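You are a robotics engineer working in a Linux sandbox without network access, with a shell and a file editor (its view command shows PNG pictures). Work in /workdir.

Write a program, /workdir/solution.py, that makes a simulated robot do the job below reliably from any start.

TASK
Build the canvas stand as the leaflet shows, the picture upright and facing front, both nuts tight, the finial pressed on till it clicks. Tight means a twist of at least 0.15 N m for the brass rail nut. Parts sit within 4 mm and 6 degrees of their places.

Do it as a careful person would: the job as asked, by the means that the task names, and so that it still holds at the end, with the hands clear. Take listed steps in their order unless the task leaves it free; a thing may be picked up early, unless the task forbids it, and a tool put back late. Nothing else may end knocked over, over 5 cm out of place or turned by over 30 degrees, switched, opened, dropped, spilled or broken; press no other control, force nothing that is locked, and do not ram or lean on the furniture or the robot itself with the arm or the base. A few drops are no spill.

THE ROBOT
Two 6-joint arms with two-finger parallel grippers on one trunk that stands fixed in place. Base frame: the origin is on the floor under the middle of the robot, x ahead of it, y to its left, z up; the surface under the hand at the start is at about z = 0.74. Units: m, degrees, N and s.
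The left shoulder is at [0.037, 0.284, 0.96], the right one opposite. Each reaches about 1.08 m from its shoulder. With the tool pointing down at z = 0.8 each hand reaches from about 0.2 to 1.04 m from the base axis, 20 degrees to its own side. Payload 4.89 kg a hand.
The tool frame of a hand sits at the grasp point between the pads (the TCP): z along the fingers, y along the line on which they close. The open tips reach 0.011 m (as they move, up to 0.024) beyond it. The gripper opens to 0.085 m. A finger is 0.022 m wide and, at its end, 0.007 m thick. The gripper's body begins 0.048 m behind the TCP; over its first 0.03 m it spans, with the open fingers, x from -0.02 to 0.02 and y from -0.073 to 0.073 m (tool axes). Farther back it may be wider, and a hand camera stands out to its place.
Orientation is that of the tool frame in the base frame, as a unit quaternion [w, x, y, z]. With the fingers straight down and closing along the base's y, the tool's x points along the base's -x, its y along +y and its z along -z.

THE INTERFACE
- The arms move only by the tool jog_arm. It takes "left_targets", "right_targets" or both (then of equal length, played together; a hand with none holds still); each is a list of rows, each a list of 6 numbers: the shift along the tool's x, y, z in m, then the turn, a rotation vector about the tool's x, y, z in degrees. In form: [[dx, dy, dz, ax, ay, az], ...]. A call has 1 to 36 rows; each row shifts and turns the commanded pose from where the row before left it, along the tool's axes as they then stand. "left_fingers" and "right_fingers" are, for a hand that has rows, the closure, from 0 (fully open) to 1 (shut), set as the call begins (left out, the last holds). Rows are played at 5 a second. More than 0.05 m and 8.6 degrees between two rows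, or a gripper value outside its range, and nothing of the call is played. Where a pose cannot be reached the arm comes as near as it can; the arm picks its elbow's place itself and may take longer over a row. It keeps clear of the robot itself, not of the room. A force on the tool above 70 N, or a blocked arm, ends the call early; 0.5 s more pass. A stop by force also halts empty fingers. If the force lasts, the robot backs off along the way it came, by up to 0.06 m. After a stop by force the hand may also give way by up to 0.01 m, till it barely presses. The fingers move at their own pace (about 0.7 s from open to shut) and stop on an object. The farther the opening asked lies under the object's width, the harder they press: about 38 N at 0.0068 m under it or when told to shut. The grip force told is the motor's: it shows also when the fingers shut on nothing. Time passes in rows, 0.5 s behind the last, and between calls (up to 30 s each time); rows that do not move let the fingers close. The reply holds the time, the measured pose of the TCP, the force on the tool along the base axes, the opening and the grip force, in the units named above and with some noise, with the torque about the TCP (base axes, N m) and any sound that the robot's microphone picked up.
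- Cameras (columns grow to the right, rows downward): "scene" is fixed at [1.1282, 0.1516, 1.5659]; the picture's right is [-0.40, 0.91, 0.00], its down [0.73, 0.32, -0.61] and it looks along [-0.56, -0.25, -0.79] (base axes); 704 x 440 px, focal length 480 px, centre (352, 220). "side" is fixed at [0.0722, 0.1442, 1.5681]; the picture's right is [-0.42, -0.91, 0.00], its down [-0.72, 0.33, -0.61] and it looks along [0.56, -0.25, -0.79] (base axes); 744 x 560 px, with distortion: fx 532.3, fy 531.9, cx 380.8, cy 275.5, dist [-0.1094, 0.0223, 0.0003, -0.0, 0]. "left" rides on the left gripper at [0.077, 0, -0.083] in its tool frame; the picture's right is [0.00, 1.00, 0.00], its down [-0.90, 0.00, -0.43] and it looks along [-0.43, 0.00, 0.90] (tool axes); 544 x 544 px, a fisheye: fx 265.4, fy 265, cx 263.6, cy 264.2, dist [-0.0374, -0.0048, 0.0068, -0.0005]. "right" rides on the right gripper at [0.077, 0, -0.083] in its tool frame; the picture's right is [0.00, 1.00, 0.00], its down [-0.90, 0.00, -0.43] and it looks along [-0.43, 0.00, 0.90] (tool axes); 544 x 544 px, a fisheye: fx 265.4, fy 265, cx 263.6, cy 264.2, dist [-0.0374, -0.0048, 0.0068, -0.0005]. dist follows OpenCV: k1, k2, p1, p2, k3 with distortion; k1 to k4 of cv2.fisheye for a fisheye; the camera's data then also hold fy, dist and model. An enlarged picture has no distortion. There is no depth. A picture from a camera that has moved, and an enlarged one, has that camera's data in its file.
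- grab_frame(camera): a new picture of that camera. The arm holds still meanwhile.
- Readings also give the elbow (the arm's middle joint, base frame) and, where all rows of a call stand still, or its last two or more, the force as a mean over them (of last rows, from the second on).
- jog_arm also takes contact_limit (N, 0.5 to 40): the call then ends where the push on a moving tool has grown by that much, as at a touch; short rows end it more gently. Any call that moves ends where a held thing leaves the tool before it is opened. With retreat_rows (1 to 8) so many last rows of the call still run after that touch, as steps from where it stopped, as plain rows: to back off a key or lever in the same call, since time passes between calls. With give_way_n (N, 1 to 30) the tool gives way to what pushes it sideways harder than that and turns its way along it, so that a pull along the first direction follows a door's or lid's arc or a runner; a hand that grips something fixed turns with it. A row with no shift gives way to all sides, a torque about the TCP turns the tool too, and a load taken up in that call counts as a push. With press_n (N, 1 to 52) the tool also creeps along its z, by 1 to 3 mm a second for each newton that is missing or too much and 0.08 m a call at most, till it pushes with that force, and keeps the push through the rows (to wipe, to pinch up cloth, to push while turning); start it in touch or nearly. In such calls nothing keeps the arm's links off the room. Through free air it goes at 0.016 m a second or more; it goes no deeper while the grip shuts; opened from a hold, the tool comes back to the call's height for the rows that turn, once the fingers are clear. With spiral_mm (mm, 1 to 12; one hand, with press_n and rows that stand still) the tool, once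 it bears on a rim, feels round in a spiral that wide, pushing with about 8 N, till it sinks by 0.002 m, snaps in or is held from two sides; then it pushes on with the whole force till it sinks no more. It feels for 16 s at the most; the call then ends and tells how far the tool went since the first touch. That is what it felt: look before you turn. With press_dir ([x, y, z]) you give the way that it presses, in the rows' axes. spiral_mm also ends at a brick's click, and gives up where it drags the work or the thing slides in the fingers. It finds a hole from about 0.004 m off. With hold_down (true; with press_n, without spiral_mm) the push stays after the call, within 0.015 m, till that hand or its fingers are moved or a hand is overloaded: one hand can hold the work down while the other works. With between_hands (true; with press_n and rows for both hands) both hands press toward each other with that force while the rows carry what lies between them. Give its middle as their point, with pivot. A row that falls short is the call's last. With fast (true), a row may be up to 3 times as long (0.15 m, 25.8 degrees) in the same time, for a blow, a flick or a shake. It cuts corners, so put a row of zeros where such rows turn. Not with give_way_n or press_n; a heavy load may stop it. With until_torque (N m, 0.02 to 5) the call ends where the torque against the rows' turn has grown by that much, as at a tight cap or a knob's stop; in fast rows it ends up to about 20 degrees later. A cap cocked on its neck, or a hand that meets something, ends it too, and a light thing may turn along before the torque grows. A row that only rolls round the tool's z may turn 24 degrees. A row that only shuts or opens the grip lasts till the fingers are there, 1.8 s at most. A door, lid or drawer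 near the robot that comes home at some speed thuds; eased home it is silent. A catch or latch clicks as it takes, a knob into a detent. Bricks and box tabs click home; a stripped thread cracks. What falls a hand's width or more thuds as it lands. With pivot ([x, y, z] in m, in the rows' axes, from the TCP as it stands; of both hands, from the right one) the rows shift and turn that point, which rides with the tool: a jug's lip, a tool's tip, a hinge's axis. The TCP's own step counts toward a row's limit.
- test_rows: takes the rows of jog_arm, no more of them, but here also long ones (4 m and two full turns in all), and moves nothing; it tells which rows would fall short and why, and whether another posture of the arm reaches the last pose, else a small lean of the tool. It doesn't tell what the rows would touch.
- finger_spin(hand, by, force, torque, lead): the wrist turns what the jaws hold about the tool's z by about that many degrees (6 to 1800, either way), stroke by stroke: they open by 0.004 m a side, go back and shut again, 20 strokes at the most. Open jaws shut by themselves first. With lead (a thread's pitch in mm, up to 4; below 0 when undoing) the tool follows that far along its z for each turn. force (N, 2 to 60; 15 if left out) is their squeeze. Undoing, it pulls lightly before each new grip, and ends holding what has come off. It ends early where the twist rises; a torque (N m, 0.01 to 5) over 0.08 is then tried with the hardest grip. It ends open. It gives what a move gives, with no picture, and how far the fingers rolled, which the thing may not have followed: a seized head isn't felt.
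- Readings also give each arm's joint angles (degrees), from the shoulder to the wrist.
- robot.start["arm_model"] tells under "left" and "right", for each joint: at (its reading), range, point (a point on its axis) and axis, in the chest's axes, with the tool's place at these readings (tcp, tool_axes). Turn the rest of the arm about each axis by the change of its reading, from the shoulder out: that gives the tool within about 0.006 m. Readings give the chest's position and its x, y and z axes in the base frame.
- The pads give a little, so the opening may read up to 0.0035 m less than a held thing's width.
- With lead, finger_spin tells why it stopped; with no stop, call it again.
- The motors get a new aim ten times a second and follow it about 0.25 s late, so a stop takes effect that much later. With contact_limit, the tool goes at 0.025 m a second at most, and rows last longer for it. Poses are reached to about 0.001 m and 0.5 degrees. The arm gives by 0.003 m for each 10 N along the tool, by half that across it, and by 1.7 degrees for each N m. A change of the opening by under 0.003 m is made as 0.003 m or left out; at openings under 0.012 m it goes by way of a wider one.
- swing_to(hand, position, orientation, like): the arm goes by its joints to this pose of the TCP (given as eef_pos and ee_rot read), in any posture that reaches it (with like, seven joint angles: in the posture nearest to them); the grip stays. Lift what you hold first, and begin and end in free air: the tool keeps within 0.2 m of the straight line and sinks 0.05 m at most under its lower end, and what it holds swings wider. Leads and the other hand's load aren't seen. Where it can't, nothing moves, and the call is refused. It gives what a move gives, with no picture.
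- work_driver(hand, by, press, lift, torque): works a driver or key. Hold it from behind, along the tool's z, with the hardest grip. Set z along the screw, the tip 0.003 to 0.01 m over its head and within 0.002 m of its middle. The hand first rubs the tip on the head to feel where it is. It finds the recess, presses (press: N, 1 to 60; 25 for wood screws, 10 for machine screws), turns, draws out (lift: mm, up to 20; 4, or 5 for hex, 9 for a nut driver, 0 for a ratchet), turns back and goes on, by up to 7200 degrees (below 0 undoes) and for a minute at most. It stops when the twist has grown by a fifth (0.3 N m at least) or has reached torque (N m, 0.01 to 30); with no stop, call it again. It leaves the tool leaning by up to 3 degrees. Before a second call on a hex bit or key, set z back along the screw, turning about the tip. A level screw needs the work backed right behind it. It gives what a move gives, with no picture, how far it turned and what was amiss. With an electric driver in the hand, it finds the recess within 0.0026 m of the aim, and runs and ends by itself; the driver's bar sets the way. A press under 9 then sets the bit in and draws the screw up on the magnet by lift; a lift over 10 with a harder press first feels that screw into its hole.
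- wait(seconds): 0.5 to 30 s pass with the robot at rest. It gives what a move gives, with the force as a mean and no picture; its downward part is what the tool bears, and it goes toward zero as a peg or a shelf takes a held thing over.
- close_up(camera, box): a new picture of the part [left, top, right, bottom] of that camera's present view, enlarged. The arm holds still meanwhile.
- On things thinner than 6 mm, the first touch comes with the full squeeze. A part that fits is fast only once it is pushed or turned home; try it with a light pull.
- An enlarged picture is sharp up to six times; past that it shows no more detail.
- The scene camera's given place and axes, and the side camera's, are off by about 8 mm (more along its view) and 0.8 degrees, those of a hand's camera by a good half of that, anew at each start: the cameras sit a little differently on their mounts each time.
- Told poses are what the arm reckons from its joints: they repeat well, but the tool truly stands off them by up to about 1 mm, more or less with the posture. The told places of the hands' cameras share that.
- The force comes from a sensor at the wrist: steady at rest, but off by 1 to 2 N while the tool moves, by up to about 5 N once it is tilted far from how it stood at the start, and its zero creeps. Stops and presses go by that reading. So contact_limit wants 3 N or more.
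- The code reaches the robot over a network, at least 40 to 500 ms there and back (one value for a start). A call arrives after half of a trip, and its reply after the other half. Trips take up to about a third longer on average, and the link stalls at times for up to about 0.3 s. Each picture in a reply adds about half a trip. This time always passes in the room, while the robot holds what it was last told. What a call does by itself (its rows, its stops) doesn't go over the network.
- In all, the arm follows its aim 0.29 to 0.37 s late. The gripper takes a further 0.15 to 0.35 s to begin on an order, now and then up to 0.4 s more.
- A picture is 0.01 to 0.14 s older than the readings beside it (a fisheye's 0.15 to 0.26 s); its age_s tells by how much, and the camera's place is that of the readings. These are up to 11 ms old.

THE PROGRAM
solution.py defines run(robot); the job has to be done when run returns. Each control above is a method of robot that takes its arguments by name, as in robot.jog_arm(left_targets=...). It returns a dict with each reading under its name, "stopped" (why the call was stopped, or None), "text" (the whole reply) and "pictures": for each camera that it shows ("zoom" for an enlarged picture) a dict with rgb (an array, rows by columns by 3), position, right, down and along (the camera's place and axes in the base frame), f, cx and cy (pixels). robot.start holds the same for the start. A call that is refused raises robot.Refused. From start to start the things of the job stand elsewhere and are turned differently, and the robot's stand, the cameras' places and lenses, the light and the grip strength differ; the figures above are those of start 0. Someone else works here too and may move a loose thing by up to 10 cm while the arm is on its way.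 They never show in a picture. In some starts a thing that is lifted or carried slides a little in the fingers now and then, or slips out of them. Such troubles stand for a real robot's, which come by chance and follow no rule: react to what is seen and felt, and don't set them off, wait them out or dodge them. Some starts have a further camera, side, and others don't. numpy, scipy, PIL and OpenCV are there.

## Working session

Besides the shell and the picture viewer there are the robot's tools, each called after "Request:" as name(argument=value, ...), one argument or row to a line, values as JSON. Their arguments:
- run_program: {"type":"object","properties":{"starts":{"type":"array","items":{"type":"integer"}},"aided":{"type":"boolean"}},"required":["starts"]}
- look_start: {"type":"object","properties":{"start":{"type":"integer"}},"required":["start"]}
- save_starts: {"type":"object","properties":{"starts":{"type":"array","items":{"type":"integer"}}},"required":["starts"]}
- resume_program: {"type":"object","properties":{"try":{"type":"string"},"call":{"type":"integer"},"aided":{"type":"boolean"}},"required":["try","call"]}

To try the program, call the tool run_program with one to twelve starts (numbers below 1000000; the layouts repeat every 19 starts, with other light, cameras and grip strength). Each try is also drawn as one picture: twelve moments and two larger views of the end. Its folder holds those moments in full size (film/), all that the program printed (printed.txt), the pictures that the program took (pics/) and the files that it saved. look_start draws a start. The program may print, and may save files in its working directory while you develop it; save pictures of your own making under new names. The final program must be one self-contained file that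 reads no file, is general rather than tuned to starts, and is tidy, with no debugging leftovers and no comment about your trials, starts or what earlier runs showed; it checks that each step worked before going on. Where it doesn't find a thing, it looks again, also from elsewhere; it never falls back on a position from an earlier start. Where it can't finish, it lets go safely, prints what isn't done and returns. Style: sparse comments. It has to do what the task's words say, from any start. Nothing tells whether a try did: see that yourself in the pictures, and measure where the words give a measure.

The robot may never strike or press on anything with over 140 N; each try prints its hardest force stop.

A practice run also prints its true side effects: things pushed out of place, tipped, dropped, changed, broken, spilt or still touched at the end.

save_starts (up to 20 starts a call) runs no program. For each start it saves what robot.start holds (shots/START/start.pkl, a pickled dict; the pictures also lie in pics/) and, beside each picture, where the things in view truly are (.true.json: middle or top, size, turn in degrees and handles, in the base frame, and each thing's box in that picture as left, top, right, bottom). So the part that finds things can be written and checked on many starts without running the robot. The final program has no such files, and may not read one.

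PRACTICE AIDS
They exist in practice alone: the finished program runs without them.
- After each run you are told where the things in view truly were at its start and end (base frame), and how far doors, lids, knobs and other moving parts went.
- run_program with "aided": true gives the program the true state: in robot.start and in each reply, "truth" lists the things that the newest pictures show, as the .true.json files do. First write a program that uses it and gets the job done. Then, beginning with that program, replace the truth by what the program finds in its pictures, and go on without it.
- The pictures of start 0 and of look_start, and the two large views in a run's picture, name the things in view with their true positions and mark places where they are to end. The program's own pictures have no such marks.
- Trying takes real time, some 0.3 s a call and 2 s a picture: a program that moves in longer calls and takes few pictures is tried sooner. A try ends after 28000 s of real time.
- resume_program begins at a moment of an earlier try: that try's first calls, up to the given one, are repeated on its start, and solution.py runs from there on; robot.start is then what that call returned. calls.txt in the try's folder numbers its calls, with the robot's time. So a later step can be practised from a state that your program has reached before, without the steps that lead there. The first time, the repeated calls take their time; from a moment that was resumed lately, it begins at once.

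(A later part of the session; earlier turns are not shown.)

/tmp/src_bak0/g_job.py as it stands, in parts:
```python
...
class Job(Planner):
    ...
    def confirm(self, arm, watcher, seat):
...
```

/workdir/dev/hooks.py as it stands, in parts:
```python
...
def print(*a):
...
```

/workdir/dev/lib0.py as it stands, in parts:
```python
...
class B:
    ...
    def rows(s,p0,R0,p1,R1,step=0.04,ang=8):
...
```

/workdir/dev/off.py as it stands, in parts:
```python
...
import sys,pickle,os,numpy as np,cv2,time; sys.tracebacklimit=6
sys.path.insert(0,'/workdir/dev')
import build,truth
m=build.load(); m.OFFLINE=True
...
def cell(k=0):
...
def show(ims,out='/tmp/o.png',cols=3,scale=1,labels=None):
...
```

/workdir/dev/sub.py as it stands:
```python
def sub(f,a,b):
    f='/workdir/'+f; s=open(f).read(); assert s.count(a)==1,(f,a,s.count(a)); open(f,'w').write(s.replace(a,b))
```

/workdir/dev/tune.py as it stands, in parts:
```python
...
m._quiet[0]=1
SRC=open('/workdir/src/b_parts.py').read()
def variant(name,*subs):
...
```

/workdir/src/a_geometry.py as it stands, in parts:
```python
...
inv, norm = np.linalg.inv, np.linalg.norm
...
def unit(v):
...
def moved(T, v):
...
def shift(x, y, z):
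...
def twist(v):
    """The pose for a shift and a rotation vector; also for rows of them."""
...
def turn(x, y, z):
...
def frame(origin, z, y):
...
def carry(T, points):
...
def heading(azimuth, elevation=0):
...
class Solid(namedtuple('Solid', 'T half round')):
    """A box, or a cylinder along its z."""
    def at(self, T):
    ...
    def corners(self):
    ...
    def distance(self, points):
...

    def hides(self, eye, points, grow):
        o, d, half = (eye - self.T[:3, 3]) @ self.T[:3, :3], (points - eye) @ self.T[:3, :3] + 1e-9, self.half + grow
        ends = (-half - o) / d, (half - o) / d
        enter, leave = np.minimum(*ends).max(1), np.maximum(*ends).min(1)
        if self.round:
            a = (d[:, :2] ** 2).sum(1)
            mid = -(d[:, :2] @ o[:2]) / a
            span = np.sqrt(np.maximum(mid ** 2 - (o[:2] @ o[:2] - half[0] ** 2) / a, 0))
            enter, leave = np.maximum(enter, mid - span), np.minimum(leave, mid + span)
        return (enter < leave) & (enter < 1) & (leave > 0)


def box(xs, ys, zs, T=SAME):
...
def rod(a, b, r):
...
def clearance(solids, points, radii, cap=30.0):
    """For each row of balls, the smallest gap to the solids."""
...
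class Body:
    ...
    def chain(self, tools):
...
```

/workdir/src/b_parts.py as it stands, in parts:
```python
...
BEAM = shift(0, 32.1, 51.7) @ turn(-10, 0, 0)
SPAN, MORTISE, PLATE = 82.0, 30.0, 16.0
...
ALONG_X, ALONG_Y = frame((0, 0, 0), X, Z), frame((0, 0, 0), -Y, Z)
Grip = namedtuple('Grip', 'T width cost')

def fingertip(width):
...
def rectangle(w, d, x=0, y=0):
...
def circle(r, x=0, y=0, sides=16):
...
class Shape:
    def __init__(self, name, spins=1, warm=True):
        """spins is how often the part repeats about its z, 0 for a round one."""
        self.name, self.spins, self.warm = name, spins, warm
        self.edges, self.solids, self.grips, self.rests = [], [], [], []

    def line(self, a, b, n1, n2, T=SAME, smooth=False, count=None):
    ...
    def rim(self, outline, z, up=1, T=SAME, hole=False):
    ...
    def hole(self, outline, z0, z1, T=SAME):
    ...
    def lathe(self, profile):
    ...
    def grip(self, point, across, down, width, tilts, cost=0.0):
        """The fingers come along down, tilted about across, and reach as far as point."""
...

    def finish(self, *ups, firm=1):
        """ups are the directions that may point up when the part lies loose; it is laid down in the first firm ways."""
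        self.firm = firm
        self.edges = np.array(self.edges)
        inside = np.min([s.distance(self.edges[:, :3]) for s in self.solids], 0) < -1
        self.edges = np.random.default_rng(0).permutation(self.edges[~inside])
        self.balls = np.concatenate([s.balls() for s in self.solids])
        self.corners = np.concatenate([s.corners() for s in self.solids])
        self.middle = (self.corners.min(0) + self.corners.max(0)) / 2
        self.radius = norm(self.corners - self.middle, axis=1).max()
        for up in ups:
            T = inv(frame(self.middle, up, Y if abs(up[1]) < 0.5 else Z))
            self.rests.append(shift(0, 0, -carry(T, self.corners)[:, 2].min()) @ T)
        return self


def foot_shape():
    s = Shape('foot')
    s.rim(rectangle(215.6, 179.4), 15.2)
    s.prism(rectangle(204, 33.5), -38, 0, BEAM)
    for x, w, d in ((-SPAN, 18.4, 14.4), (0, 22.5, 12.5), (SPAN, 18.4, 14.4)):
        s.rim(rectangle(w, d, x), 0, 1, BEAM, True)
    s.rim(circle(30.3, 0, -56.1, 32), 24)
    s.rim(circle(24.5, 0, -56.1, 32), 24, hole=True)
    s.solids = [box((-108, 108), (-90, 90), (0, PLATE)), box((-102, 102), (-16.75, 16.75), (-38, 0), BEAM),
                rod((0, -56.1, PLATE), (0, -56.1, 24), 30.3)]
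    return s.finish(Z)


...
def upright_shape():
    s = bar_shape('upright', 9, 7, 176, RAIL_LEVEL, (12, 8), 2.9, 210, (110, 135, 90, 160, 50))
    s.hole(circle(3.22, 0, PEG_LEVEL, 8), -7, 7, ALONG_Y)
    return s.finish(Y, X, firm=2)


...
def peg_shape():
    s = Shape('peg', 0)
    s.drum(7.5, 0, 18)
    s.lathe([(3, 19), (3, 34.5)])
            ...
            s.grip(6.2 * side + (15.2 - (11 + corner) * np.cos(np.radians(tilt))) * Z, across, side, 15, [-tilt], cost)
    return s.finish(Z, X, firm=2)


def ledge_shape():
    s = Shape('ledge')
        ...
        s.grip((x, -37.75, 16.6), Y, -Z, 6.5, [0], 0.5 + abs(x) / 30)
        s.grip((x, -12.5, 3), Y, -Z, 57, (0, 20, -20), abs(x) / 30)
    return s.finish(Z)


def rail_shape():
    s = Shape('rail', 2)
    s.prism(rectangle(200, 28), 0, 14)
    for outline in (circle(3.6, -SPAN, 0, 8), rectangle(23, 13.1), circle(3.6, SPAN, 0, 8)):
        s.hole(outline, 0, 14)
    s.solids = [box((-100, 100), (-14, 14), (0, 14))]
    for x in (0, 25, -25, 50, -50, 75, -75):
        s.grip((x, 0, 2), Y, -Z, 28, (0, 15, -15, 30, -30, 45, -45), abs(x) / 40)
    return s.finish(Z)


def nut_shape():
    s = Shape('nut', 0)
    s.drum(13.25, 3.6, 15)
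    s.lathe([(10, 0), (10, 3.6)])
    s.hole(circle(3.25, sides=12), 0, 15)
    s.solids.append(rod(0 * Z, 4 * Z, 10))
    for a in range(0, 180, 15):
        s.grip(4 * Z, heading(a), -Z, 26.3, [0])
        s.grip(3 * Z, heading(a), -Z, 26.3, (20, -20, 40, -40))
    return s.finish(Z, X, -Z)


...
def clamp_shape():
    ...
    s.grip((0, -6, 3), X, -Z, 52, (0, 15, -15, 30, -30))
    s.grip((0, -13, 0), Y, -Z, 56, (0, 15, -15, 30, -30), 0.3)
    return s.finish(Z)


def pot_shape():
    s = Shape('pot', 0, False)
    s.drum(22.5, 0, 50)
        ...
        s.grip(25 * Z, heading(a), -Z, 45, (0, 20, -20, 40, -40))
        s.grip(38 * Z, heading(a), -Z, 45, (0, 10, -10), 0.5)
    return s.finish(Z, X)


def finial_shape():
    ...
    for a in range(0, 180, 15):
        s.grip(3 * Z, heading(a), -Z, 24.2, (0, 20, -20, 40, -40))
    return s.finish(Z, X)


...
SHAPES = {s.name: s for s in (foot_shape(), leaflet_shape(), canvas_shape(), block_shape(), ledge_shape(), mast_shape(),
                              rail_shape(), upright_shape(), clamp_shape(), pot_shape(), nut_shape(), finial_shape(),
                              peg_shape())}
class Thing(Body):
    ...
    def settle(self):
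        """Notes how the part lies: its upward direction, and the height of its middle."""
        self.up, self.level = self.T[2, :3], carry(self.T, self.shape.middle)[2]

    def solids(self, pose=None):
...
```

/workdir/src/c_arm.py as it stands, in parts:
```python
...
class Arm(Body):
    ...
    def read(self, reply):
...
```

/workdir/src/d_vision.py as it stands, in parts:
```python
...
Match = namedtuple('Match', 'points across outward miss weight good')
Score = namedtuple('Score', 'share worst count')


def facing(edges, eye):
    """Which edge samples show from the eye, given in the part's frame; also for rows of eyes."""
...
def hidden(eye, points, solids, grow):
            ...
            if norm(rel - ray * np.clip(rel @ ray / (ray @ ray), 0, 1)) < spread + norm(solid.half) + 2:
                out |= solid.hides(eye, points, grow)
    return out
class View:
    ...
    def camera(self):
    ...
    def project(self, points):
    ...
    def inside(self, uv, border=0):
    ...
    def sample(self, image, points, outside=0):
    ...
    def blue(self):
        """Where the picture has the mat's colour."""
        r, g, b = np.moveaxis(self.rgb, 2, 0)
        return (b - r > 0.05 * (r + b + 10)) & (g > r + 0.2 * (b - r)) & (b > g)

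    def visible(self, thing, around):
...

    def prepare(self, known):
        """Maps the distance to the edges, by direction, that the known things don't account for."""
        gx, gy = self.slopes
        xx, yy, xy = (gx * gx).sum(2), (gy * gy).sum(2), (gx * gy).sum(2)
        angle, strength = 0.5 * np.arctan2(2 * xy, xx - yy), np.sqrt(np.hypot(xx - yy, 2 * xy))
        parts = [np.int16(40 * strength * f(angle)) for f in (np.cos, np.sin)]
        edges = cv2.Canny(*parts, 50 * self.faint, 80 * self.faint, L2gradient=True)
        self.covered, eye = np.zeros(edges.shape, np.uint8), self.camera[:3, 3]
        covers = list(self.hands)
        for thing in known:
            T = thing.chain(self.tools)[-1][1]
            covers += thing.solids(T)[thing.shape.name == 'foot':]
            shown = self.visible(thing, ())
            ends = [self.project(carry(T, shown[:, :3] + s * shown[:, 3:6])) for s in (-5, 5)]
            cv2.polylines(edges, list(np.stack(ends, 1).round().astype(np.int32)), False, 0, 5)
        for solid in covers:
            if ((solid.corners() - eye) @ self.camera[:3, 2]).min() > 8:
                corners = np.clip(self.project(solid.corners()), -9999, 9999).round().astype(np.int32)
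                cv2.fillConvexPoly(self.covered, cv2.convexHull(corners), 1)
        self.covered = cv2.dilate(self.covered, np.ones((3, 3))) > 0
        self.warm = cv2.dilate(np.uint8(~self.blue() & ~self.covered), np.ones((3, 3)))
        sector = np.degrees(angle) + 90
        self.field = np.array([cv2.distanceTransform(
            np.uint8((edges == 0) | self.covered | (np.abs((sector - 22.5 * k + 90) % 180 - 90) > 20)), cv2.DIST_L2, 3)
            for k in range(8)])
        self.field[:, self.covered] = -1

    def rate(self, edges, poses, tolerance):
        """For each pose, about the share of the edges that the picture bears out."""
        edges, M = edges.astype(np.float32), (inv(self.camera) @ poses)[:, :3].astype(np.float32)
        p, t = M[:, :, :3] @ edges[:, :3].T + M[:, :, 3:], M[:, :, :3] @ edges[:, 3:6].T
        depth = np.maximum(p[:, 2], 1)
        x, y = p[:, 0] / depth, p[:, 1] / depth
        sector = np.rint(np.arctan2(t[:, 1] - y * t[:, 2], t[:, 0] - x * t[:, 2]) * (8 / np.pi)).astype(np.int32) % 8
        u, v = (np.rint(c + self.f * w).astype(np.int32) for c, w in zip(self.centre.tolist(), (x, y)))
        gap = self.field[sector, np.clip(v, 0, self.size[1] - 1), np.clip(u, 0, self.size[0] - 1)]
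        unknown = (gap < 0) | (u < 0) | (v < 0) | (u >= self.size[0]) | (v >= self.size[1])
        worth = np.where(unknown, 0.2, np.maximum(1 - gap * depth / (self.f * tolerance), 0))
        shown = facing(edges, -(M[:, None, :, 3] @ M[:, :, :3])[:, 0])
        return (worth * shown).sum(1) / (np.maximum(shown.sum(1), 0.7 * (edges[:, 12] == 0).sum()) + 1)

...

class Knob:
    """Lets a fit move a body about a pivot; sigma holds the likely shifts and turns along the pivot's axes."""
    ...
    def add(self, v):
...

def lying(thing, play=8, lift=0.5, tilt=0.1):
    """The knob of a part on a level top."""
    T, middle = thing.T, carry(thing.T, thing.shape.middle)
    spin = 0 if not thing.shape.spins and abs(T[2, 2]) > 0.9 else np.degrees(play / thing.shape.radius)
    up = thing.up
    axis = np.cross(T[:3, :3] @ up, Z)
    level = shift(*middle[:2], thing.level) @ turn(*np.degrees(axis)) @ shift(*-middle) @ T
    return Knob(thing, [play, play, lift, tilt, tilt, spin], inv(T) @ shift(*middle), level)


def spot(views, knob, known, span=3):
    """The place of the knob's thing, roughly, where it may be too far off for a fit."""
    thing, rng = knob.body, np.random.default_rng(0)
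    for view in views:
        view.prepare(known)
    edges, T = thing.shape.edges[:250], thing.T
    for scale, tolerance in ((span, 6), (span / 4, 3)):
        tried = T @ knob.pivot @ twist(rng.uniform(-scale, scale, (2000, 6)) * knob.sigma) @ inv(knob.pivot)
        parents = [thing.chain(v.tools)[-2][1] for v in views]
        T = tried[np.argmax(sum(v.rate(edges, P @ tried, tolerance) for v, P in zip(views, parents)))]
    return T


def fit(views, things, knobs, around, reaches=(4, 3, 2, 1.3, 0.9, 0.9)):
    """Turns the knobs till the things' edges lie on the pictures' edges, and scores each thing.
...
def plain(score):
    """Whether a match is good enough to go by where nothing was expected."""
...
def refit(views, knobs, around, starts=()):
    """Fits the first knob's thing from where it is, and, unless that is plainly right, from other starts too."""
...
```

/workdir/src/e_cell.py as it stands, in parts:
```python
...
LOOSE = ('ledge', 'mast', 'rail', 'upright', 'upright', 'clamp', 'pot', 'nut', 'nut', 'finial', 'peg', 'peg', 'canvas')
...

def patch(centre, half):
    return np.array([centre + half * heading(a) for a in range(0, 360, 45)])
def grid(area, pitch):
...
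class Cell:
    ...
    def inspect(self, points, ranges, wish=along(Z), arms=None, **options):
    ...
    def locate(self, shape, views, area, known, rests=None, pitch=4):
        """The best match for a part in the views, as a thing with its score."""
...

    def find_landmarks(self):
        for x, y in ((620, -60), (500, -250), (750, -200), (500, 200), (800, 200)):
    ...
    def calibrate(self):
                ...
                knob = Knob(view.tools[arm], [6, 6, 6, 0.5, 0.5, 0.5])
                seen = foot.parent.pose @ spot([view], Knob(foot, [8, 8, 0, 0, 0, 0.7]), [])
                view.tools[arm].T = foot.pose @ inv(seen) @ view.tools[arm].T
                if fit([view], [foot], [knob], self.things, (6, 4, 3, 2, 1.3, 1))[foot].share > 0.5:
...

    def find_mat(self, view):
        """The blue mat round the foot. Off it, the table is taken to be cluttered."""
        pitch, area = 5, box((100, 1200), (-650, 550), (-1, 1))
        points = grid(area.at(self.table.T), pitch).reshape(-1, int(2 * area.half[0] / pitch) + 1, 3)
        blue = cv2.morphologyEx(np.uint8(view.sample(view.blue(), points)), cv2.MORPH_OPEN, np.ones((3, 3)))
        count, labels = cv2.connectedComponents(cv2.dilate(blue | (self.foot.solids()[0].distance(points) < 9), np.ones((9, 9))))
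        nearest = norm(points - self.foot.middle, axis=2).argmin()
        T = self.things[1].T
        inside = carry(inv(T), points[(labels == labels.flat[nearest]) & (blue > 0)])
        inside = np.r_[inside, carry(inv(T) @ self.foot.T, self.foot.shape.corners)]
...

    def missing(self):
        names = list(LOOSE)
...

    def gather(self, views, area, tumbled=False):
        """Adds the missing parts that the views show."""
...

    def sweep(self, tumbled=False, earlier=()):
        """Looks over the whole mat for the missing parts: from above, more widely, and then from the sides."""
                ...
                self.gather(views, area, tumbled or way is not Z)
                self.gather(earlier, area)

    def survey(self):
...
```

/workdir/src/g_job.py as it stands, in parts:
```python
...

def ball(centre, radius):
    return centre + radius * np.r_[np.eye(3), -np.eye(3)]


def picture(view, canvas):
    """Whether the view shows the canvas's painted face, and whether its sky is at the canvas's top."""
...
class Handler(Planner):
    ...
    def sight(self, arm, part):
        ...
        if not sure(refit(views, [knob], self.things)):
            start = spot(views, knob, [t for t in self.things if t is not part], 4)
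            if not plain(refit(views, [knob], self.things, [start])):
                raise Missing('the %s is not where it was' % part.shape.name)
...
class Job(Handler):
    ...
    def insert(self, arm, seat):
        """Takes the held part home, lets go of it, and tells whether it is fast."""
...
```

View /tmp/o.png

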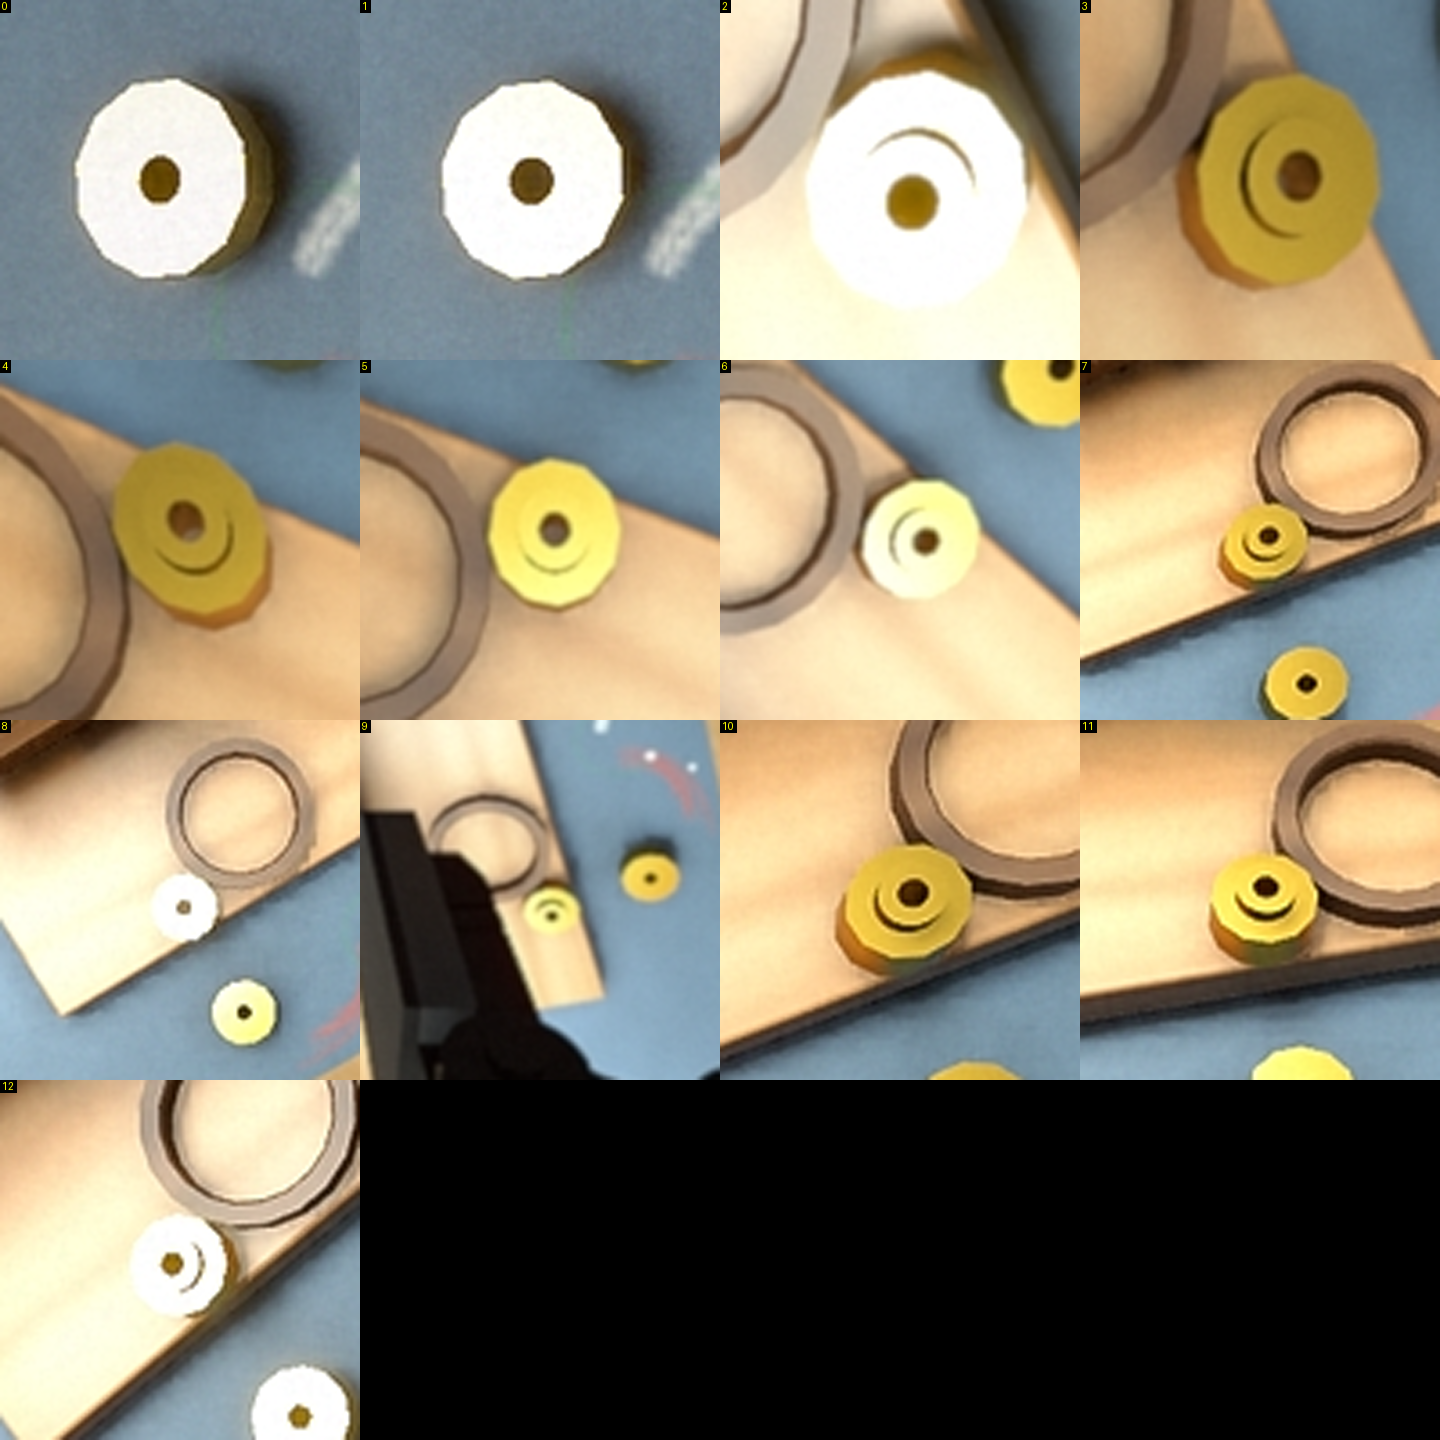

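```bash
cd /workdir; cp -r src /tmp/src_022; python3 - <<'E'
import sys; sys.path.insert(0,'dev')
from sub import sub
sub('src/a_geometry.py','''    def hides(self, eye, points, grow):
''','''    def entry(self, eye, points, grow=0):
        """At which share of its way to each point a ray from the eye meets the solid."""
''')
sub('src/a_geometry.py','''        return (enter < leave) & (enter < 1) & (leave > 0)
''','''        return np.where((enter < leave) & (leave > 0), enter, np.inf)
''')
sub('src/d_vision.py','''out |= solid.hides(eye, points, grow)''','''out |= solid.entry(eye, points, grow) < 1''')

# shapes
sub('src/b_parts.py',"Grip = namedtuple('Grip', 'T width cost')","Grip = namedtuple('Grip', 'T width cost rank', defaults=[0])")
sub('src/b_parts.py','''        self.edges, self.solids, self.grips, self.rests = [], [], [], []
''','''        self.edges, self.solids, self.grips = [], [], []
''')
sub('src/b_parts.py','''    def finish(self, *ups, firm=1):
        """ups are the directions that may point up when the part lies loose; it is laid down in the first firm ways."""
        self.firm = firm
''','''    def flip(self, centre, across, width, up, then):
        """Adds grips for a part that lies with up upward: to lift it, and to lay it down again with then upward."""
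        for angle, side, spin in itertools.product((-20, 0, 20, 35, 45, 55), (0, 180), self.turns):
            back = np.cos(np.radians(angle)) * up + np.sin(np.radians(angle)) * then
            T = frame(centre, across * (back @ across) - back, across) @ turn(0, 0, side) @ shift(0, 0, 8 - fingertip(width))
            floors = (up, then)[:1 + (angle > 30)]
            for floor in floors:
                tips = carry(T, np.c_[rectangle(22, width + 22), [fingertip(width)] * 4])
                T = moved(T, max((self.corners @ floor).min() + 1.5 - (tips @ floor).min(), 0) * floor)
            self.grips.append(Grip(spin @ T, width, 3 + abs(abs(angle - 22.5) - 22.5) / 30, self.rank(floors[-1])))

    def rank(self, up):
        """How many regrips it takes to turn the part the right way up."""
        return self.ranks[np.argmax([(self.turns[:, :3, :3] @ rest[2, :3] @ up).max() for rest in self.rests])]

    def finish(self, *ranks):
        """Each rank lists directions that may point up when the part lies loose."""
        self.turns = np.array([turn(0, 0, a) for a in range(0, 360, 360 // (self.spins or 24))])
''')
sub('src/b_parts.py','''        for up in ups:
            T =''','''        self.rests, self.ranks = [], [k for k, ups in enumerate(ranks) for _ in ups]
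        for up in itertools.chain(*ranks):
            T =''')
s=open('src/b_parts.py').read()
s=s.replace("finish(Y, X, firm=2)","finish([Y, X])").replace("finish(Z, X, firm=2)","finish([Z, X])").replace("finish(Z)","finish([Z])")
open('src/b_parts.py','w').write(s)
sub('src/b_parts.py','''    s.solids = [box((-108, 108), (-90, 90), (0, PLATE)), box((-102, 102), (-16.75, 16.75), (-38, 0), BEAM),
                rod((0, -56.1, PLATE), (0, -56.1, 24), 30.3)]
''','''    s.solids = [box((-108, 108), (-90, 90), (0, PLATE)), box((-102, 102), (-16.75, 16.75), (-38, 0), BEAM)]
    s.solids += [box((24.5, 29.5), (-11, 11), (PLATE, 24), shift(0, -56.1, 0) @ turn(0, 0, a)) for a in range(0, 360, 45)]
''')
sub('src/b_parts.py','''        s.grip((x, -12.5, 3), Y, -Z, 57, (0, 20, -20), abs(x) / 30)
    return s.finish([Z])
''','''        s.grip((x, -12.5, 3), Y, -Z, 57, (0, 20, -20), abs(x) / 30)
    over = unit(np.array([0, -7, -50.5]))
    s.finish([Z], [X, -X], [over, Y, -Y])
    for end in (X, -X):
        s.flip((0, -12.5, 9), Y, 57, end, Z)
        s.flip((0, -12.5, 9), Y, 57, over, end)
        s.flip((0, -8, 8), Z, 16, Y, end)
        s.flip((0, -37, 11.5), Z, 23, -Y, end)
    return s
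''')
sub('src/b_parts.py','''-45), abs(x) / 40)
    return s.finish([Z])
''','''-45), abs(x) / 40)
    s.finish([Z], [X], [Y])
    s.flip(s.middle, Y, 28, X, Z)
    for end in (X, -X):
        s.flip(s.middle, Z, 14, Y, end)
    return s


def tumbler(s, width):
    """Finishes a round part that may also lie on its side or on its head."""
    s.finish([Z], [X], [-Z])
    s.flip(s.middle, Y, width, X, Z)
    s.flip(s.middle, Y, width, -Z, X)
    return s
''')
sub('src/b_parts.py','''    s.lathe([(10, 0), (10, 3.6)])
    s.hole(circle(3.25, sides=12), 0, 15)
    s.solids.append(rod(0 * Z, 4 * Z, 10))
''','''    s.lathe([(7, 0), (7, 3.6)])
    s.rim(circle(7), 0, -1)
    s.hole(circle(3.1, sides=12), 0, 15)
    s.solids.append(rod(0 * Z, 4 * Z, 7))
''')
sub('src/b_parts.py','''        s.grip(3 * Z, heading(a), -Z, 26.3, (20, -20, 40, -40))
    return s.finish(Z, X, -Z)''','''        s.grip(3 * Z, heading(a), -Z, 26.3, (20, -20, 40, -40))
    return tumbler(s, 26.3)''')
sub('src/b_parts.py','''(0, 10, -10), 0.5)
    return s.finish(Z, X)''','''(0, 10, -10), 0.5)
    return tumbler(s, 45)''')
sub('src/b_parts.py','''24.2, (0, 20, -20, 40, -40))
    return s.finish(Z, X)''','''24.2, (0, 20, -20, 40, -40))
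    return tumbler(s, 24.2)''')
sub('src/b_parts.py','''(0, 15, -15, 30, -30), 0.3)
    return s.finish([Z])''','''(0, 15, -15, 30, -30), 0.3)
    s.finish([Z], [X, -X, Y, -Y], [-Z])
    for side, across, width in ((X, Y, 56), (-X, Y, 56), (Y, X, 52), (-Y, X, 52)):
        s.flip((0, -13, 9), across, width, side, Z)
        s.flip((0, -13, 9), across, width, -Z, side)
    return s''')
E
grep -n "finish\|\.firm\|rests" src/*.py
```

```text
src/b_parts.py:98:        return self.ranks[np.argmax([(self.turns[:, :3, :3] @ rest[2, :3] @ up).max() for rest in self.rests])]
src/b_parts.py:100:    def finish(self, *ranks):
src/b_parts.py:110:        self.rests, self.ranks = [], [k for k, ups in enumerate(ranks) for _ in ups]
src/b_parts.py:113:            self.rests.append(shift(0, 0, -carry(T, self.corners)[:, 2].min()) @ T)
src/b_parts.py:127:    return s.finish([Z])
src/b_parts.py:148:    return s.finish([Y, X])
src/b_parts.py:152:    return bar_shape('mast', 11, 6, 280, MAST_LEVEL, (17, 7), 3, 298, (222, 240, 260, 150, 100, 55)).finish([Y, X])
src/b_parts.py:168:    return s.finish([Z, X])
src/b_parts.py:181:    s.finish([Z], [X, -X], [over, Y, -Y])
src/b_parts.py:198:    s.finish([Z], [X], [Y])
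src/b_parts.py:207:    s.finish([Z], [X], [-Z])
src/b_parts.py:233:    s.finish([Z])
src/b_parts.py:234:    s.rests[0] = shift(0, 0, 8) @ s.rests[0]
src/b_parts.py:242:    return s.finish([Z])
src/b_parts.py:252:    s.finish([Z], [X, -X, Y, -Y], [-Z])
src/b_parts.py:288:    s.finish([Z])
src/b_parts.py:289:    s.rests[0] = SAME
src/e_cell.py:118:    def locate(self, shape, views, area, known, rests=None, pitch=4):
src/e_cell.py:123:            for rest in rests or shape.rests[:1]:
src/e_cell.py:216:            thing, score = self.locate(shape, views, area, self.things, shape.rests if tumbled else None)
src/f_plan.py:132:        poses = moved(twist(np.pad(rng.uniform(0, 360, (count, 1)), ((0, 0), (5, 0)))) @ rng.choice(shape.rests[:shape.firm], count),
```

```bash
cd /workdir; python3 - <<'E'
import sys; sys.path.insert(0,'dev')
from sub import sub
def between(f,a,b,new):
    f='/workdir/'+f; s=open(f).read(); i=s.index(a); j=s.index(b,i); open(f,'w').write(s[:i]+new+s[j:])
V='src/d_vision.py'
sub(V,"(g > r + 0.2 * (b - r)) & (b > g)","(g > r + 0.2 * (b - r)) & (b > g) & (b > 60)")
between(V,"    def prepare(self, known):","class Knob:",'''    def prepare(self, known):
        """Maps the depth of the known things, and the distance to the edges, by direction, that they don't account for."""
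        gx, gy = self.slopes
        xx, yy, xy = (gx * gx).sum(2), (gy * gy).sum(2), (gx * gy).sum(2)
        angle, strength = 0.5 * np.arctan2(2 * xy, xx - yy), np.sqrt(np.hypot(xx - yy, 2 * xy))
        parts = [np.int16(40 * strength * f(angle)) for f in (np.cos, np.sin)]
        edges, solids = cv2.Canny(*parts, 50 * self.faint, 80 * self.faint, L2gradient=True), list(self.hands)
        for thing in known:
            T = thing.chain(self.tools)[-1][1]
            solids += thing.solids(T)
            shown = self.visible(thing, ())
            ends = [self.project(carry(T, shown[:, :3] + s * shown[:, 3:6])) for s in (-5, 5)]
            cv2.polylines(edges, list(np.stack(ends, 1).round().astype(np.int32)), False, 0, 5)
        pixels = np.stack(np.meshgrid(*(np.arange(1, n + 3, 4) for n in self.size)), -1)
        rays = carry(self.camera, np.pad((pixels.reshape(-1, 2) - self.centre) / self.f, ((0, 0), (0, 1)), constant_values=1))
        self.depth = np.min([s.entry(self.camera[:3, 3], rays) for s in solids], 0).reshape(pixels.shape[:2])
        self.inland = cv2.distanceTransform(np.uint8(self.blue()), cv2.DIST_L2, 3)
        sector = np.degrees(angle) + 90
        self.field = np.array([cv2.distanceTransform(
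            np.uint8((edges == 0) | (np.abs((sector - 22.5 * k + 90) % 180 - 90) > 20)), cv2.DIST_L2, 3) for k in range(8)])

    def rate(self, edges, poses, tolerance):
        """For each pose, about the share of the edges that the picture bears out."""
        edges, M = edges.astype(np.float32), (inv(self.camera) @ poses)[:, :3].astype(np.float32)
        p, t = M[:, :, :3] @ edges[:, :3].T + M[:, :, 3:], M[:, :, :3] @ edges[:, 3:6].T
        depth = np.maximum(p[:, 2], 1)
        x, y = p[:, 0] / depth, p[:, 1] / depth
        sector = np.rint(np.arctan2(t[:, 1] - y * t[:, 2], t[:, 0] - x * t[:, 2]) * (8 / np.pi)).astype(np.int32) % 8
        u, v = (np.rint(c + self.f * w).astype(np.int32) for c, w in zip(self.centre.tolist(), (x, y)))
        i, j = np.clip(v, 0, self.size[1] - 1), np.clip(u, 0, self.size[0] - 1)
        unknown = (i != v) | (j != u) | (depth > self.depth[i // 4, j // 4] + 6)
        worth = np.where(unknown, UNKNOWN, np.maximum(1 - self.field[sector, i, j] * depth / (self.f * tolerance), 0))
        shown = facing(edges, -(M[:, None, :, 3] @ M[:, :, :3])[:, 0])
        return (worth * shown).sum(1) / (np.maximum(shown.sum(1), 0.7 * (edges[:, 12] == 0).sum()) + 1)

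    def off_mat(self, points, poses):
        """The poses that put few of the points where the mat shows."""
        misses = np.zeros(len(poses))
        for point in points:
            misses += self.sample(self.inland, poses[:, :3, :3] @ point + poses[:, :3, 3]) > 1.5
            poses, misses = poses[misses <= 0.25 * len(points)], misses[misses <= 0.25 * len(points)]
        return poses


def some(rows, count):
    return rows[np.linspace(0, len(rows) - 1, min(len(rows), count)).astype(int)]


class Relief:
    """The heights of things over the table, in cells of 2 mm."""

    def __init__(self, things, level):
        self.heights = np.zeros((1000, 1000), np.float32)
        for solid in (s for t in things for s in t.solids()):
            i, j = self.cells(solid.corners())
            i, j = np.mgrid[i.min() - 2:i.max() + 3, j.min() - 2:j.max() + 3].reshape(2, -1)
            points = np.c_[2 * i - 300, 2 * j - 1000, 0 * i + level]
            self.heights[i, j] = np.maximum(self.heights[i, j], 1e6 * (1 - solid.entry(points[0] + 1e6 * Z, points)))

    def cells(self, points):
        return np.moveaxis(np.rint((points[..., :2] + [300, 1000]) / 2).astype(int).clip(2, 996), -1, 0)

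    def placements(self, shape, rest, spots, yaws, perched):
        """For each yaw, how a part turned like rest comes to lie on the spots; on other things too if perched."""
        balls = np.r_[some(shape.balls[shape.balls[:, 3] > 0], 28), some(shape.balls[shape.balls[:, 3] == 0], 12)]
        points, middle = carry(rest, balls[:, :3]), carry(rest, shape.middle)
        rises = np.array([0, 4, -4, 8, -8, 13, -13, 20, -20, 30, -30, 45, -45])
        slopes = np.array(list(itertools.product(*(rises[np.abs(rises) < 0.8 * r] / r for r in np.abs(points).max(0)[:2]))))
        tilts = np.array([frame(middle, (-a, -b, 1), Y) for a, b in slopes]) @ shift(*-middle) @ rest
        for yaw in yaws:
            R = turn(0, 0, yaw)
            needs = self.heights[tuple(self.cells(spots[:, None] + carry(R, points)))] + balls[:, 3] - points[:, 2]
            raised = needs.max(1) > 2
            poses = [moved(np.tile(R @ rest, ((~raised).sum(), 1, 1)), spots[~raised])]
            if perched:
                lifts = np.array([(needs[raised] - points[:, :2] @ slope).max(1) for slope in slopes])
                poses.append(moved((R @ tilts)[lifts.argmin(0)], spots[raised] + np.outer(lifts.min(0), Z)))
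            yield np.concatenate(poses)


def likeliest(views, shape, edges, poses, tolerance, keep):
    """The poses that the views bear out best, and their ratings."""
    ratings, middles = np.zeros(len(poses)), poses[:, :3, :3] @ shape.middle + poses[:, :3, 3]
    for view in views:
        shown = np.flatnonzero(view.inside(view.project(middles), -shape.radius / 2))
        for i in range(0, len(shown), 1000):
            ratings[shown[i:i + 1000]] += view.rate(edges, poses[shown[i:i + 1000]], tolerance) - UNKNOWN
    order = np.argsort(-ratings)[:keep]
    return poses[order], ratings[order]


def search(views, shape, rest, spots, relief, perched, pitch):
    """Distinct likely poses, with their ratings, of a part that lies like rest."""
    upward = np.maximum(shape.edges[:, 6:9] @ rest[2, :3], shape.edges[:, 9:12] @ rest[2, :3])
    edges = shape.edges[(upward > 0.3) | (shape.edges[:, 12] > 0) | (carry(rest, shape.edges[:, :3])[:, 2] > 25)]
    core, middles = some(shape.balls[shape.balls[:, 3] > 0, :3], 12), spots + carry(rest, shape.middle)
    inland = np.max([v.sample(v.inland, middles, -1) for v in views], 0)
    spots = spots[(inland >= 0) & (inland < (15 + 25 * perched if shape.warm else np.inf))]
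    steps = 1 if not shape.spins and abs(rest[2, 2]) > 0.99 else 4 * int(np.clip(shape.radius / pitch, 6, 45))
    kept, distinct = [], []
    for poses in relief.placements(shape, rest, spots, np.arange(steps) * 360 / steps, perched):
        for view in views * shape.warm:
            poses = view.off_mat(core, poses)
        kept.append(likeliest(views, shape, edges[:40 if shape.spins else 150], poses, 2 * pitch, 5000 // steps)[0])
    for pose, rating in zip(*likeliest(views, shape, edges, np.concatenate(kept), 1.3 * pitch, 600)):
        marks = carry(pose, [shape.middle + shape.radius / 3 * e for e in (Z, -Z, Y)[:2 + (shape.spins == 1)]])
        if len(distinct) < 12 and all(norm(marks - m, axis=1).max() > 3 * pitch for _, _, m in distinct):
            distinct.append((rating, pose, marks))
    return [found[:2] for found in distinct]


''')
sub(V,"Score = namedtuple('Score', 'share worst count')\n","Score = namedtuple('Score', 'share worst count')\nUNKNOWN = 0.3\n")
between(V,"def lying(","def fit(",'''def lying(thing, play=8, lift=0.5, tilt=0.1):
    """The knob of a part on the table, or perched on something else."""
    shape, T = thing.shape, thing.T
    if thing.perched:
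        levers = np.array([norm(np.cross(shape.corners - shape.middle, axis), axis=1).max() for axis in (X, Y, Z)])
        return Knob(thing, min(play, 3) * np.r_[1, 1, 1, np.degrees(0.7 / levers) * [1, 1, bool(shape.spins)]], shift(*shape.middle))
    middle = carry(T, shape.middle)
    spin = 0 if not shape.spins and abs(T[2, 2]) > 0.9 else np.degrees(play / shape.radius)
    level = shift(*middle[:2], thing.level) @ turn(*np.degrees(np.cross(T[:3, :3] @ thing.up, Z))) @ shift(*-middle) @ T
    return Knob(thing, [play, play, lift, tilt, tilt, spin], inv(T) @ shift(*middle), level)


def spot(views, knob, span=3):
    """The place of the knob's thing in prepared views, roughly, where it may be too far off for a fit."""
    thing, rng = knob.body, np.random.default_rng(0)
    edges, T = thing.shape.edges[:250], thing.T
    for scale, tolerance in ((span, 6), (span / 4, 3)):
        tried = T @ knob.pivot @ twist(rng.uniform(-scale, scale, (2000, 6)) * knob.sigma) @ inv(knob.pivot)
        parents = [thing.chain(v.tools)[-2][1] for v in views]
        T = tried[np.argmax(sum(v.rate(edges, P @ tried, tolerance) for v, P in zip(views, parents)))]
    return T


''')
sub('src/b_parts.py','''        """Notes how the part lies: its upward direction, and the height of its middle."""
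        self.up, self.level = self.T[2, :3], carry(self.T, self.shape.middle)[2]
''','''        """Notes how the part lies: its upward direction, the height of its middle, and whether something props it up."""
        self.up, self.level = self.T[2, :3], carry(self.T, self.shape.middle)[2]
        self.perched = abs(self.level - carry(self.shape.rests[self.shape.nearest(self.up)], self.shape.middle)[2]) > 1.5
''')
sub('src/b_parts.py','''    def rank(self, up):
        """How many regrips it takes to turn the part the right way up."""
        return self.ranks[np.argmax([(self.turns[:, :3, :3] @ rest[2, :3] @ up).max() for rest in self.rests])]
''','''    def nearest(self, up):
        return np.argmax([(self.turns[:, :3, :3] @ rest[2, :3] @ up).max() for rest in self.rests])

    def rank(self, up):
        """How many regrips it takes to turn the part the right way up."""
        return self.ranks[self.nearest(up)]
''')
C='src/e_cell.py'
between(C,"    def locate(self","    def find_landmarks",'''    def locate(self, shape, views, area, known, tumbled=False, pitch=4):
        """The best match for a part in the views, as a thing with its score."""
        spots, solids = grid(area.at(self.table.T), pitch), [s for t in known for s in t.solids()]
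        layers = [(spots, [t for t in known if not t.seat and t.shape.name != 'leaflet'])]
        if tumbled and shape.radius < 45 and any(t.seat for t in known):
            layers.append((spots[self.foot.solids()[0].distance(spots) < 5], [t for t in known if t.seat]))
        for view in views:
            view.prepare(known)
        rated, results = [], []
        for places, things in layers:
            relief = Relief(things, self.table.T[2, 3])
            for rest in shape.rests[:None if tumbled else 1]:
                rated += search(views, shape, rest, places, relief, tumbled, pitch)
        for _, pose in sorted(rated, key=lambda r: -r[0]):
            if clearance(solids, carry(pose, shape.balls[None, :, :3]), shape.balls[:, 3])[0] < -2 * pitch:
                continue
            thing = Thing(shape, inv(self.table.T) @ pose, self.table)
            near = [v for v in views if v.inside(v.project(thing.middle), -shape.radius / 2)]
            slack = [Knob(v.tools[v.arm], self.slack, start=v.told) for v in near]
            if thing.perched:
                thing.T = spot(near, lying(thing), 2)
            score = fit(near, [thing], [lying(thing)] + slack, known, pitch * np.array([1.2, 0.8, 0.5, 0.3, 0.25]))[thing]
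            if 0.35 < score.share < 0.7 and shape.name in LOOSE:
                score = refit(near, [lying(thing, 1.5)] + slack, known)
            for knob in slack:
                knob.body.T = knob.start
            results.append((thing, score))
            if len(results) >= 16 or len(results) >= 5 + 3 * tumbled and any(plain(s) for _, s in results):
                break
        return max(results, key=lambda r: r[1].share + 1.5 * min(r[1].worst, 0.4) - 0.04 * r[0].perched,
                   default=(None, Score(0, 0, 0)))

''')
sub(C,'''                seen = foot.parent.pose @ spot([view], Knob(foot, [8, 8, 0, 0, 0, 0.7]), [])
''','''                view.prepare([])
                seen = foot.parent.pose @ spot([view], Knob(foot, [8, 8, 0, 0, 0, 0.7]))
''')
between(C,"    def find_mat(self","    def missing(",'''    def find_mat(self, view):
        """The stretch before the leaflet that shows enough of the mat's blue."""
        T, xs, ys = self.things[1].T, np.arange(-600, 601, 5), np.arange(-96, -600, -5)
        gain = view.sample(view.blue(), carry(self.table.T @ T, np.stack(np.meshgrid(xs, ys, [0]), -1)[:, :, 0])) - 0.25
        depth = gain[:, np.abs(xs) < 300].sum(1).cumsum().argmax()
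        x0, x1 = (5 * s * gain[:depth, len(xs) // 2::s].sum(0).cumsum().argmax() for s in (-1, 1))
        self.mat = box((x0, x1), (ys[depth], ys[0]), (-1, 1), T)

''')
between(C,"    def gather(self","    def sweep(",'''    def confirm(self, thing, views, tumbled):
        """Locates a find anew, with a near look from another side."""
        ways = np.array([unit(v.camera[:3, 3] - thing.middle) for v in views])
        self.things.append(thing)
        try:
            near = self.inspect(np.r_[carry(thing.pose, thing.shape.corners), ball(thing.middle, 35)],
                                140 + thing.shape.radius * np.array([1.5, 2.2, 3]),
                                lambda new, _: 3 * (new @ ways.T).max(1) + 4 * np.abs(new[:, 2] - 0.7), ignore=[thing])
        finally:
            self.things.remove(thing)
        return self.locate(thing.shape, views + [near], box((-24, 24), (-24, 24), (-1, 1), shift(*thing.middle[:2], 0)),
                           self.things, tumbled)

    def gather(self, views, area, tumbled=False):
        """Adds the missing parts that the views show."""
        failed = set()
        for name in self.missing():
            if name in failed:
                continue
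            thing, score = self.locate(SHAPES[name], views, area, self.things, tumbled)
            whole = thing and any(v.inside(v.project(carry(thing.pose, thing.shape.corners))).all() for v in views)
            if score.share > 0.42 and (tumbled or not whole or not plain(score)):
                thing, score = self.confirm(thing, views, tumbled)
            if plain(score):
                self.things.append(thing)
                if name == 'canvas' and not any(t.shape.name == 'block' for t in self.things):
                    self.things.append(Thing(SHAPES['block'], thing.T @ shift(0, 0, -8), self.table))
            else:
                failed.add(name)

''')
sub(C,"""                self.gather(earlier, area)
""","""                if earlier:
                    self.gather(earlier, area)
""")
sub(C,'''def patch(centre''','''def ball(centre, radius):
    return centre + radius * np.r_[np.eye(3), -np.eye(3)]


def patch(centre''')
G='src/g_job.py'
sub(G,'''def ball(centre, radius):
    return centre + radius * np.r_[np.eye(3), -np.eye(3)]


''','')
sub(G,'''            start = spot(views, knob, [t for t in self.things if t is not part], 4)
            if not plain(refit(views, [knob], self.things, [start])):''','''            views[0].prepare([t for t in self.things if t is not part])
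            if not plain(refit(views, [knob], self.things, [spot(views, knob, 4)])):''')
E
cat > /tmp/t3.py <<'E'
import sys,glob; sys.path.insert(0,'/workdir/dev')
from off import *
lg=m.log; m.log=lambda *a:(lg(*a) if a[0] in('locate',) else None)
for run in sys.argv[1:]:
    ids=(12,13,14,15)
    c=cell(0); view(c,run,12); c.things=c.things[:2]
    vs=[view(c,run,i,False) for i in ids]; ov=view(c,run,1,False)
    c.find_mat(ov); print(c.mat.T[:3,3],c.mat.half)
    c.confirm=lambda t,v,tu:(print('confirm'),(t,m.Score(0,0,0)))[1]
    area=m.Solid(c.mat.T,c.mat.half+[70,70,0],False)
    t=time.time(); c.gather(vs,area); print(run,c.missing(),time.time()-t)
    c.gather([ov],area)
E
python3 /tmp/t3.py 022_start113 022_start129 2>&1 | tail -40
```

```text
[640.7   7.4   0.8] [340. 160.   1.]
   0.0 c6 locate ledge [12, 13, 14, 15] (0.98 0.96 672) [456.   -9.4 752.2] [0.0, -1.0, -0.0] [0. 0. 1.] 16.4s
   0.0 c6 locate mast [12, 13, 14, 15] (0.92 0.88 188) [908.2   2.9 746. ] [1.0, -0.07, -0.0] [0. 1. 0.] 18.7s
   0.0 c6 locate rail [12, 13, 14, 15] (0.92 0.92 159) [978.1  41.5 747.6] [-0.13, -0.99, -0.0] [0. 0. 1.] 11.8s
   0.0 c6 locate upright [12, 13, 14, 15] (0.89 0.70 205) [800.5  -4.6 747.6] [1.0, 0.0, -0.0] [0. 1. 0.] 12.5s
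   0.0 c6 locate upright [12, 13, 14, 15] (0.87 0.63 203) [859.8   9.2 747.4] [1.0, -0.0, -0.0] [0. 1. 0.] 12.2s
   0.0 c6 locate clamp [12, 13, 14, 15] (0.92 0.78 335) [362.8  16.8 753.3] [-0.91, 0.41, 0.0] [-0.  0.  1.] 5.5s
   0.0 c6 locate pot [12, 13, 14, 15] (0.94 0.99 124) [341.3 131.4 765.9] [1.0, -0.0, 0.0] [ 0. -0.  1.] 1.5s
   0.0 c6 locate nut [12, 13, 14, 15] (0.93 0.99 100) [591.7 138.2 748.4] [1.0, -0.0, 0.0] [ 0. -0.  1.] 1.4s
   0.0 c6 locate nut [12, 13, 14, 15] (0.92 0.97 100) [652.3 139.  748.4] [1.0, -0.0, 0.0] [ 0. -0.  1.] 1.4s
   0.0 c6 locate finial [12, 13, 14, 15] (0.78 0.79 51) [462.5 126.6 752.2] [1.0, -0.0, 0.0] [ 0. -0.  1.] 1.6s
   0.0 c6 locate peg [12, 13, 14, 15] (0.90 0.95 97) [789.3 150.  759.4] [1.0, -0.0, 0.0] [ 0. -0.  1.] 1.6s
   0.0 c6 locate peg [12, 13, 14, 15] (0.78 0.77 126) [510.7 -24.  759.2] [1.0, -0.0, -0.0] [ 0. -0.  1.] 1.5s
   0.0 c6 locate canvas [12, 13, 14, 15] (0.78 0.68 113) [ 367.7 -106.2  838.6] [0.19, 0.98, 0.0] [-0. -0.  1.] 10.2s
confirm
022_start113 ['canvas'] 94.64806246757507
   0.0 c6 locate canvas [1] (0.58 0.56 45) [ 363.8 -106.8  838.7] [0.27, 0.96, -0.0] [-0. -0.  1.] 8.3s
confirm
[540.9 -91.4  -0.2] [337.5 155.    1. ]
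   0.0 c12 locate ledge [12, 13, 14, 15] (0.97 0.96 556) [ 357.  -106.4  751. ] [0.02, -1.0, 0.0] [0. 0. 1.] 14.4s
   0.0 c12 locate mast [12, 13, 14, 15] (0.92 0.90 147) [804.3 -97.9 745. ] [1.0, -0.05, -0.0] [0. 1. 0.] 16.9s
   0.0 c12 locate rail [12, 13, 14, 15] (0.91 0.85 203) [885.6 -61.7 746.1] [0.08, 1.0, 0.0] [-0. -0.  1.] 11.0s
   0.0 c12 locate upright [12, 13, 14, 15] (0.93 0.84 248) [708.  -99.  746.2] [1.0, 0.0, 0.0] [0. 1. 0.] 11.7s
   0.0 c12 locate upright [12, 13, 14, 15] (0.90 0.75 206) [748.1 -97.8 746. ] [1.0, 0.04, 0.0] [-0.  1.  0.] 11.8s
   0.0 c12 locate clamp [12, 13, 14, 15] (0.80 0.75 260) [258.6 -48.1 751.6] [-0.97, -0.22, 0.0] [0. 0. 1.] 6.8s
   0.0 c12 locate pot [12, 13, 14, 15] (0.91 0.94 116) [243.6  47.2 763.9] [1.0, 0.0, -0.0] [ 0. -0.  1.] 1.6s
   0.0 c12 locate nut [12, 13, 14, 15] (0.94 0.97 156) [653.1  35.9 746.7] [1.0, -0.0, 0.0] [ 0. -0.  1.] 1.8s
   0.0 c12 locate nut [12, 13, 14, 15] (0.85 0.86 118) [523.9  40.3 746.8] [1.0, 0.0, 0.0] [ 0. -0.  1.] 1.8s
   0.0 c12 locate finial [12, 13, 14, 15] (0.89 0.91 98) [433.   -7.2 750.6] [1.0, -0.0, -0.0] [ 0. -0.  1.] 1.7s
   0.0 c12 locate peg [12, 13, 14, 15] (0.87 0.93 97) [714.9  42.8 757.7] [1.0, -0.0, 0.0] [ 0. -0.  1.] 1.6s
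   0.0 c12 locate peg [12, 13, 14, 15] (0.76 0.70 114) [ 421.9 -169.4  757.8] [1.0, 0.0, 0.0] [ 0. -0.  1.] 1.4s
   0.0 c12 locate canvas [12, 13, 14, 15] (0.72 0.62 81) [ 250.3 -216.1  837.1] [0.12, -0.99, -0.0] [ 0. -0.  1.] 11.6s
confirm
022_start129 ['canvas'] 92.47557210922241
   0.0 c12 locate canvas [1] (0.87 0.80 111) [ 249.1 -215.4  837. ] [0.09, -1.0, -0.0] [ 0. -0.  1.] 8.1s
```

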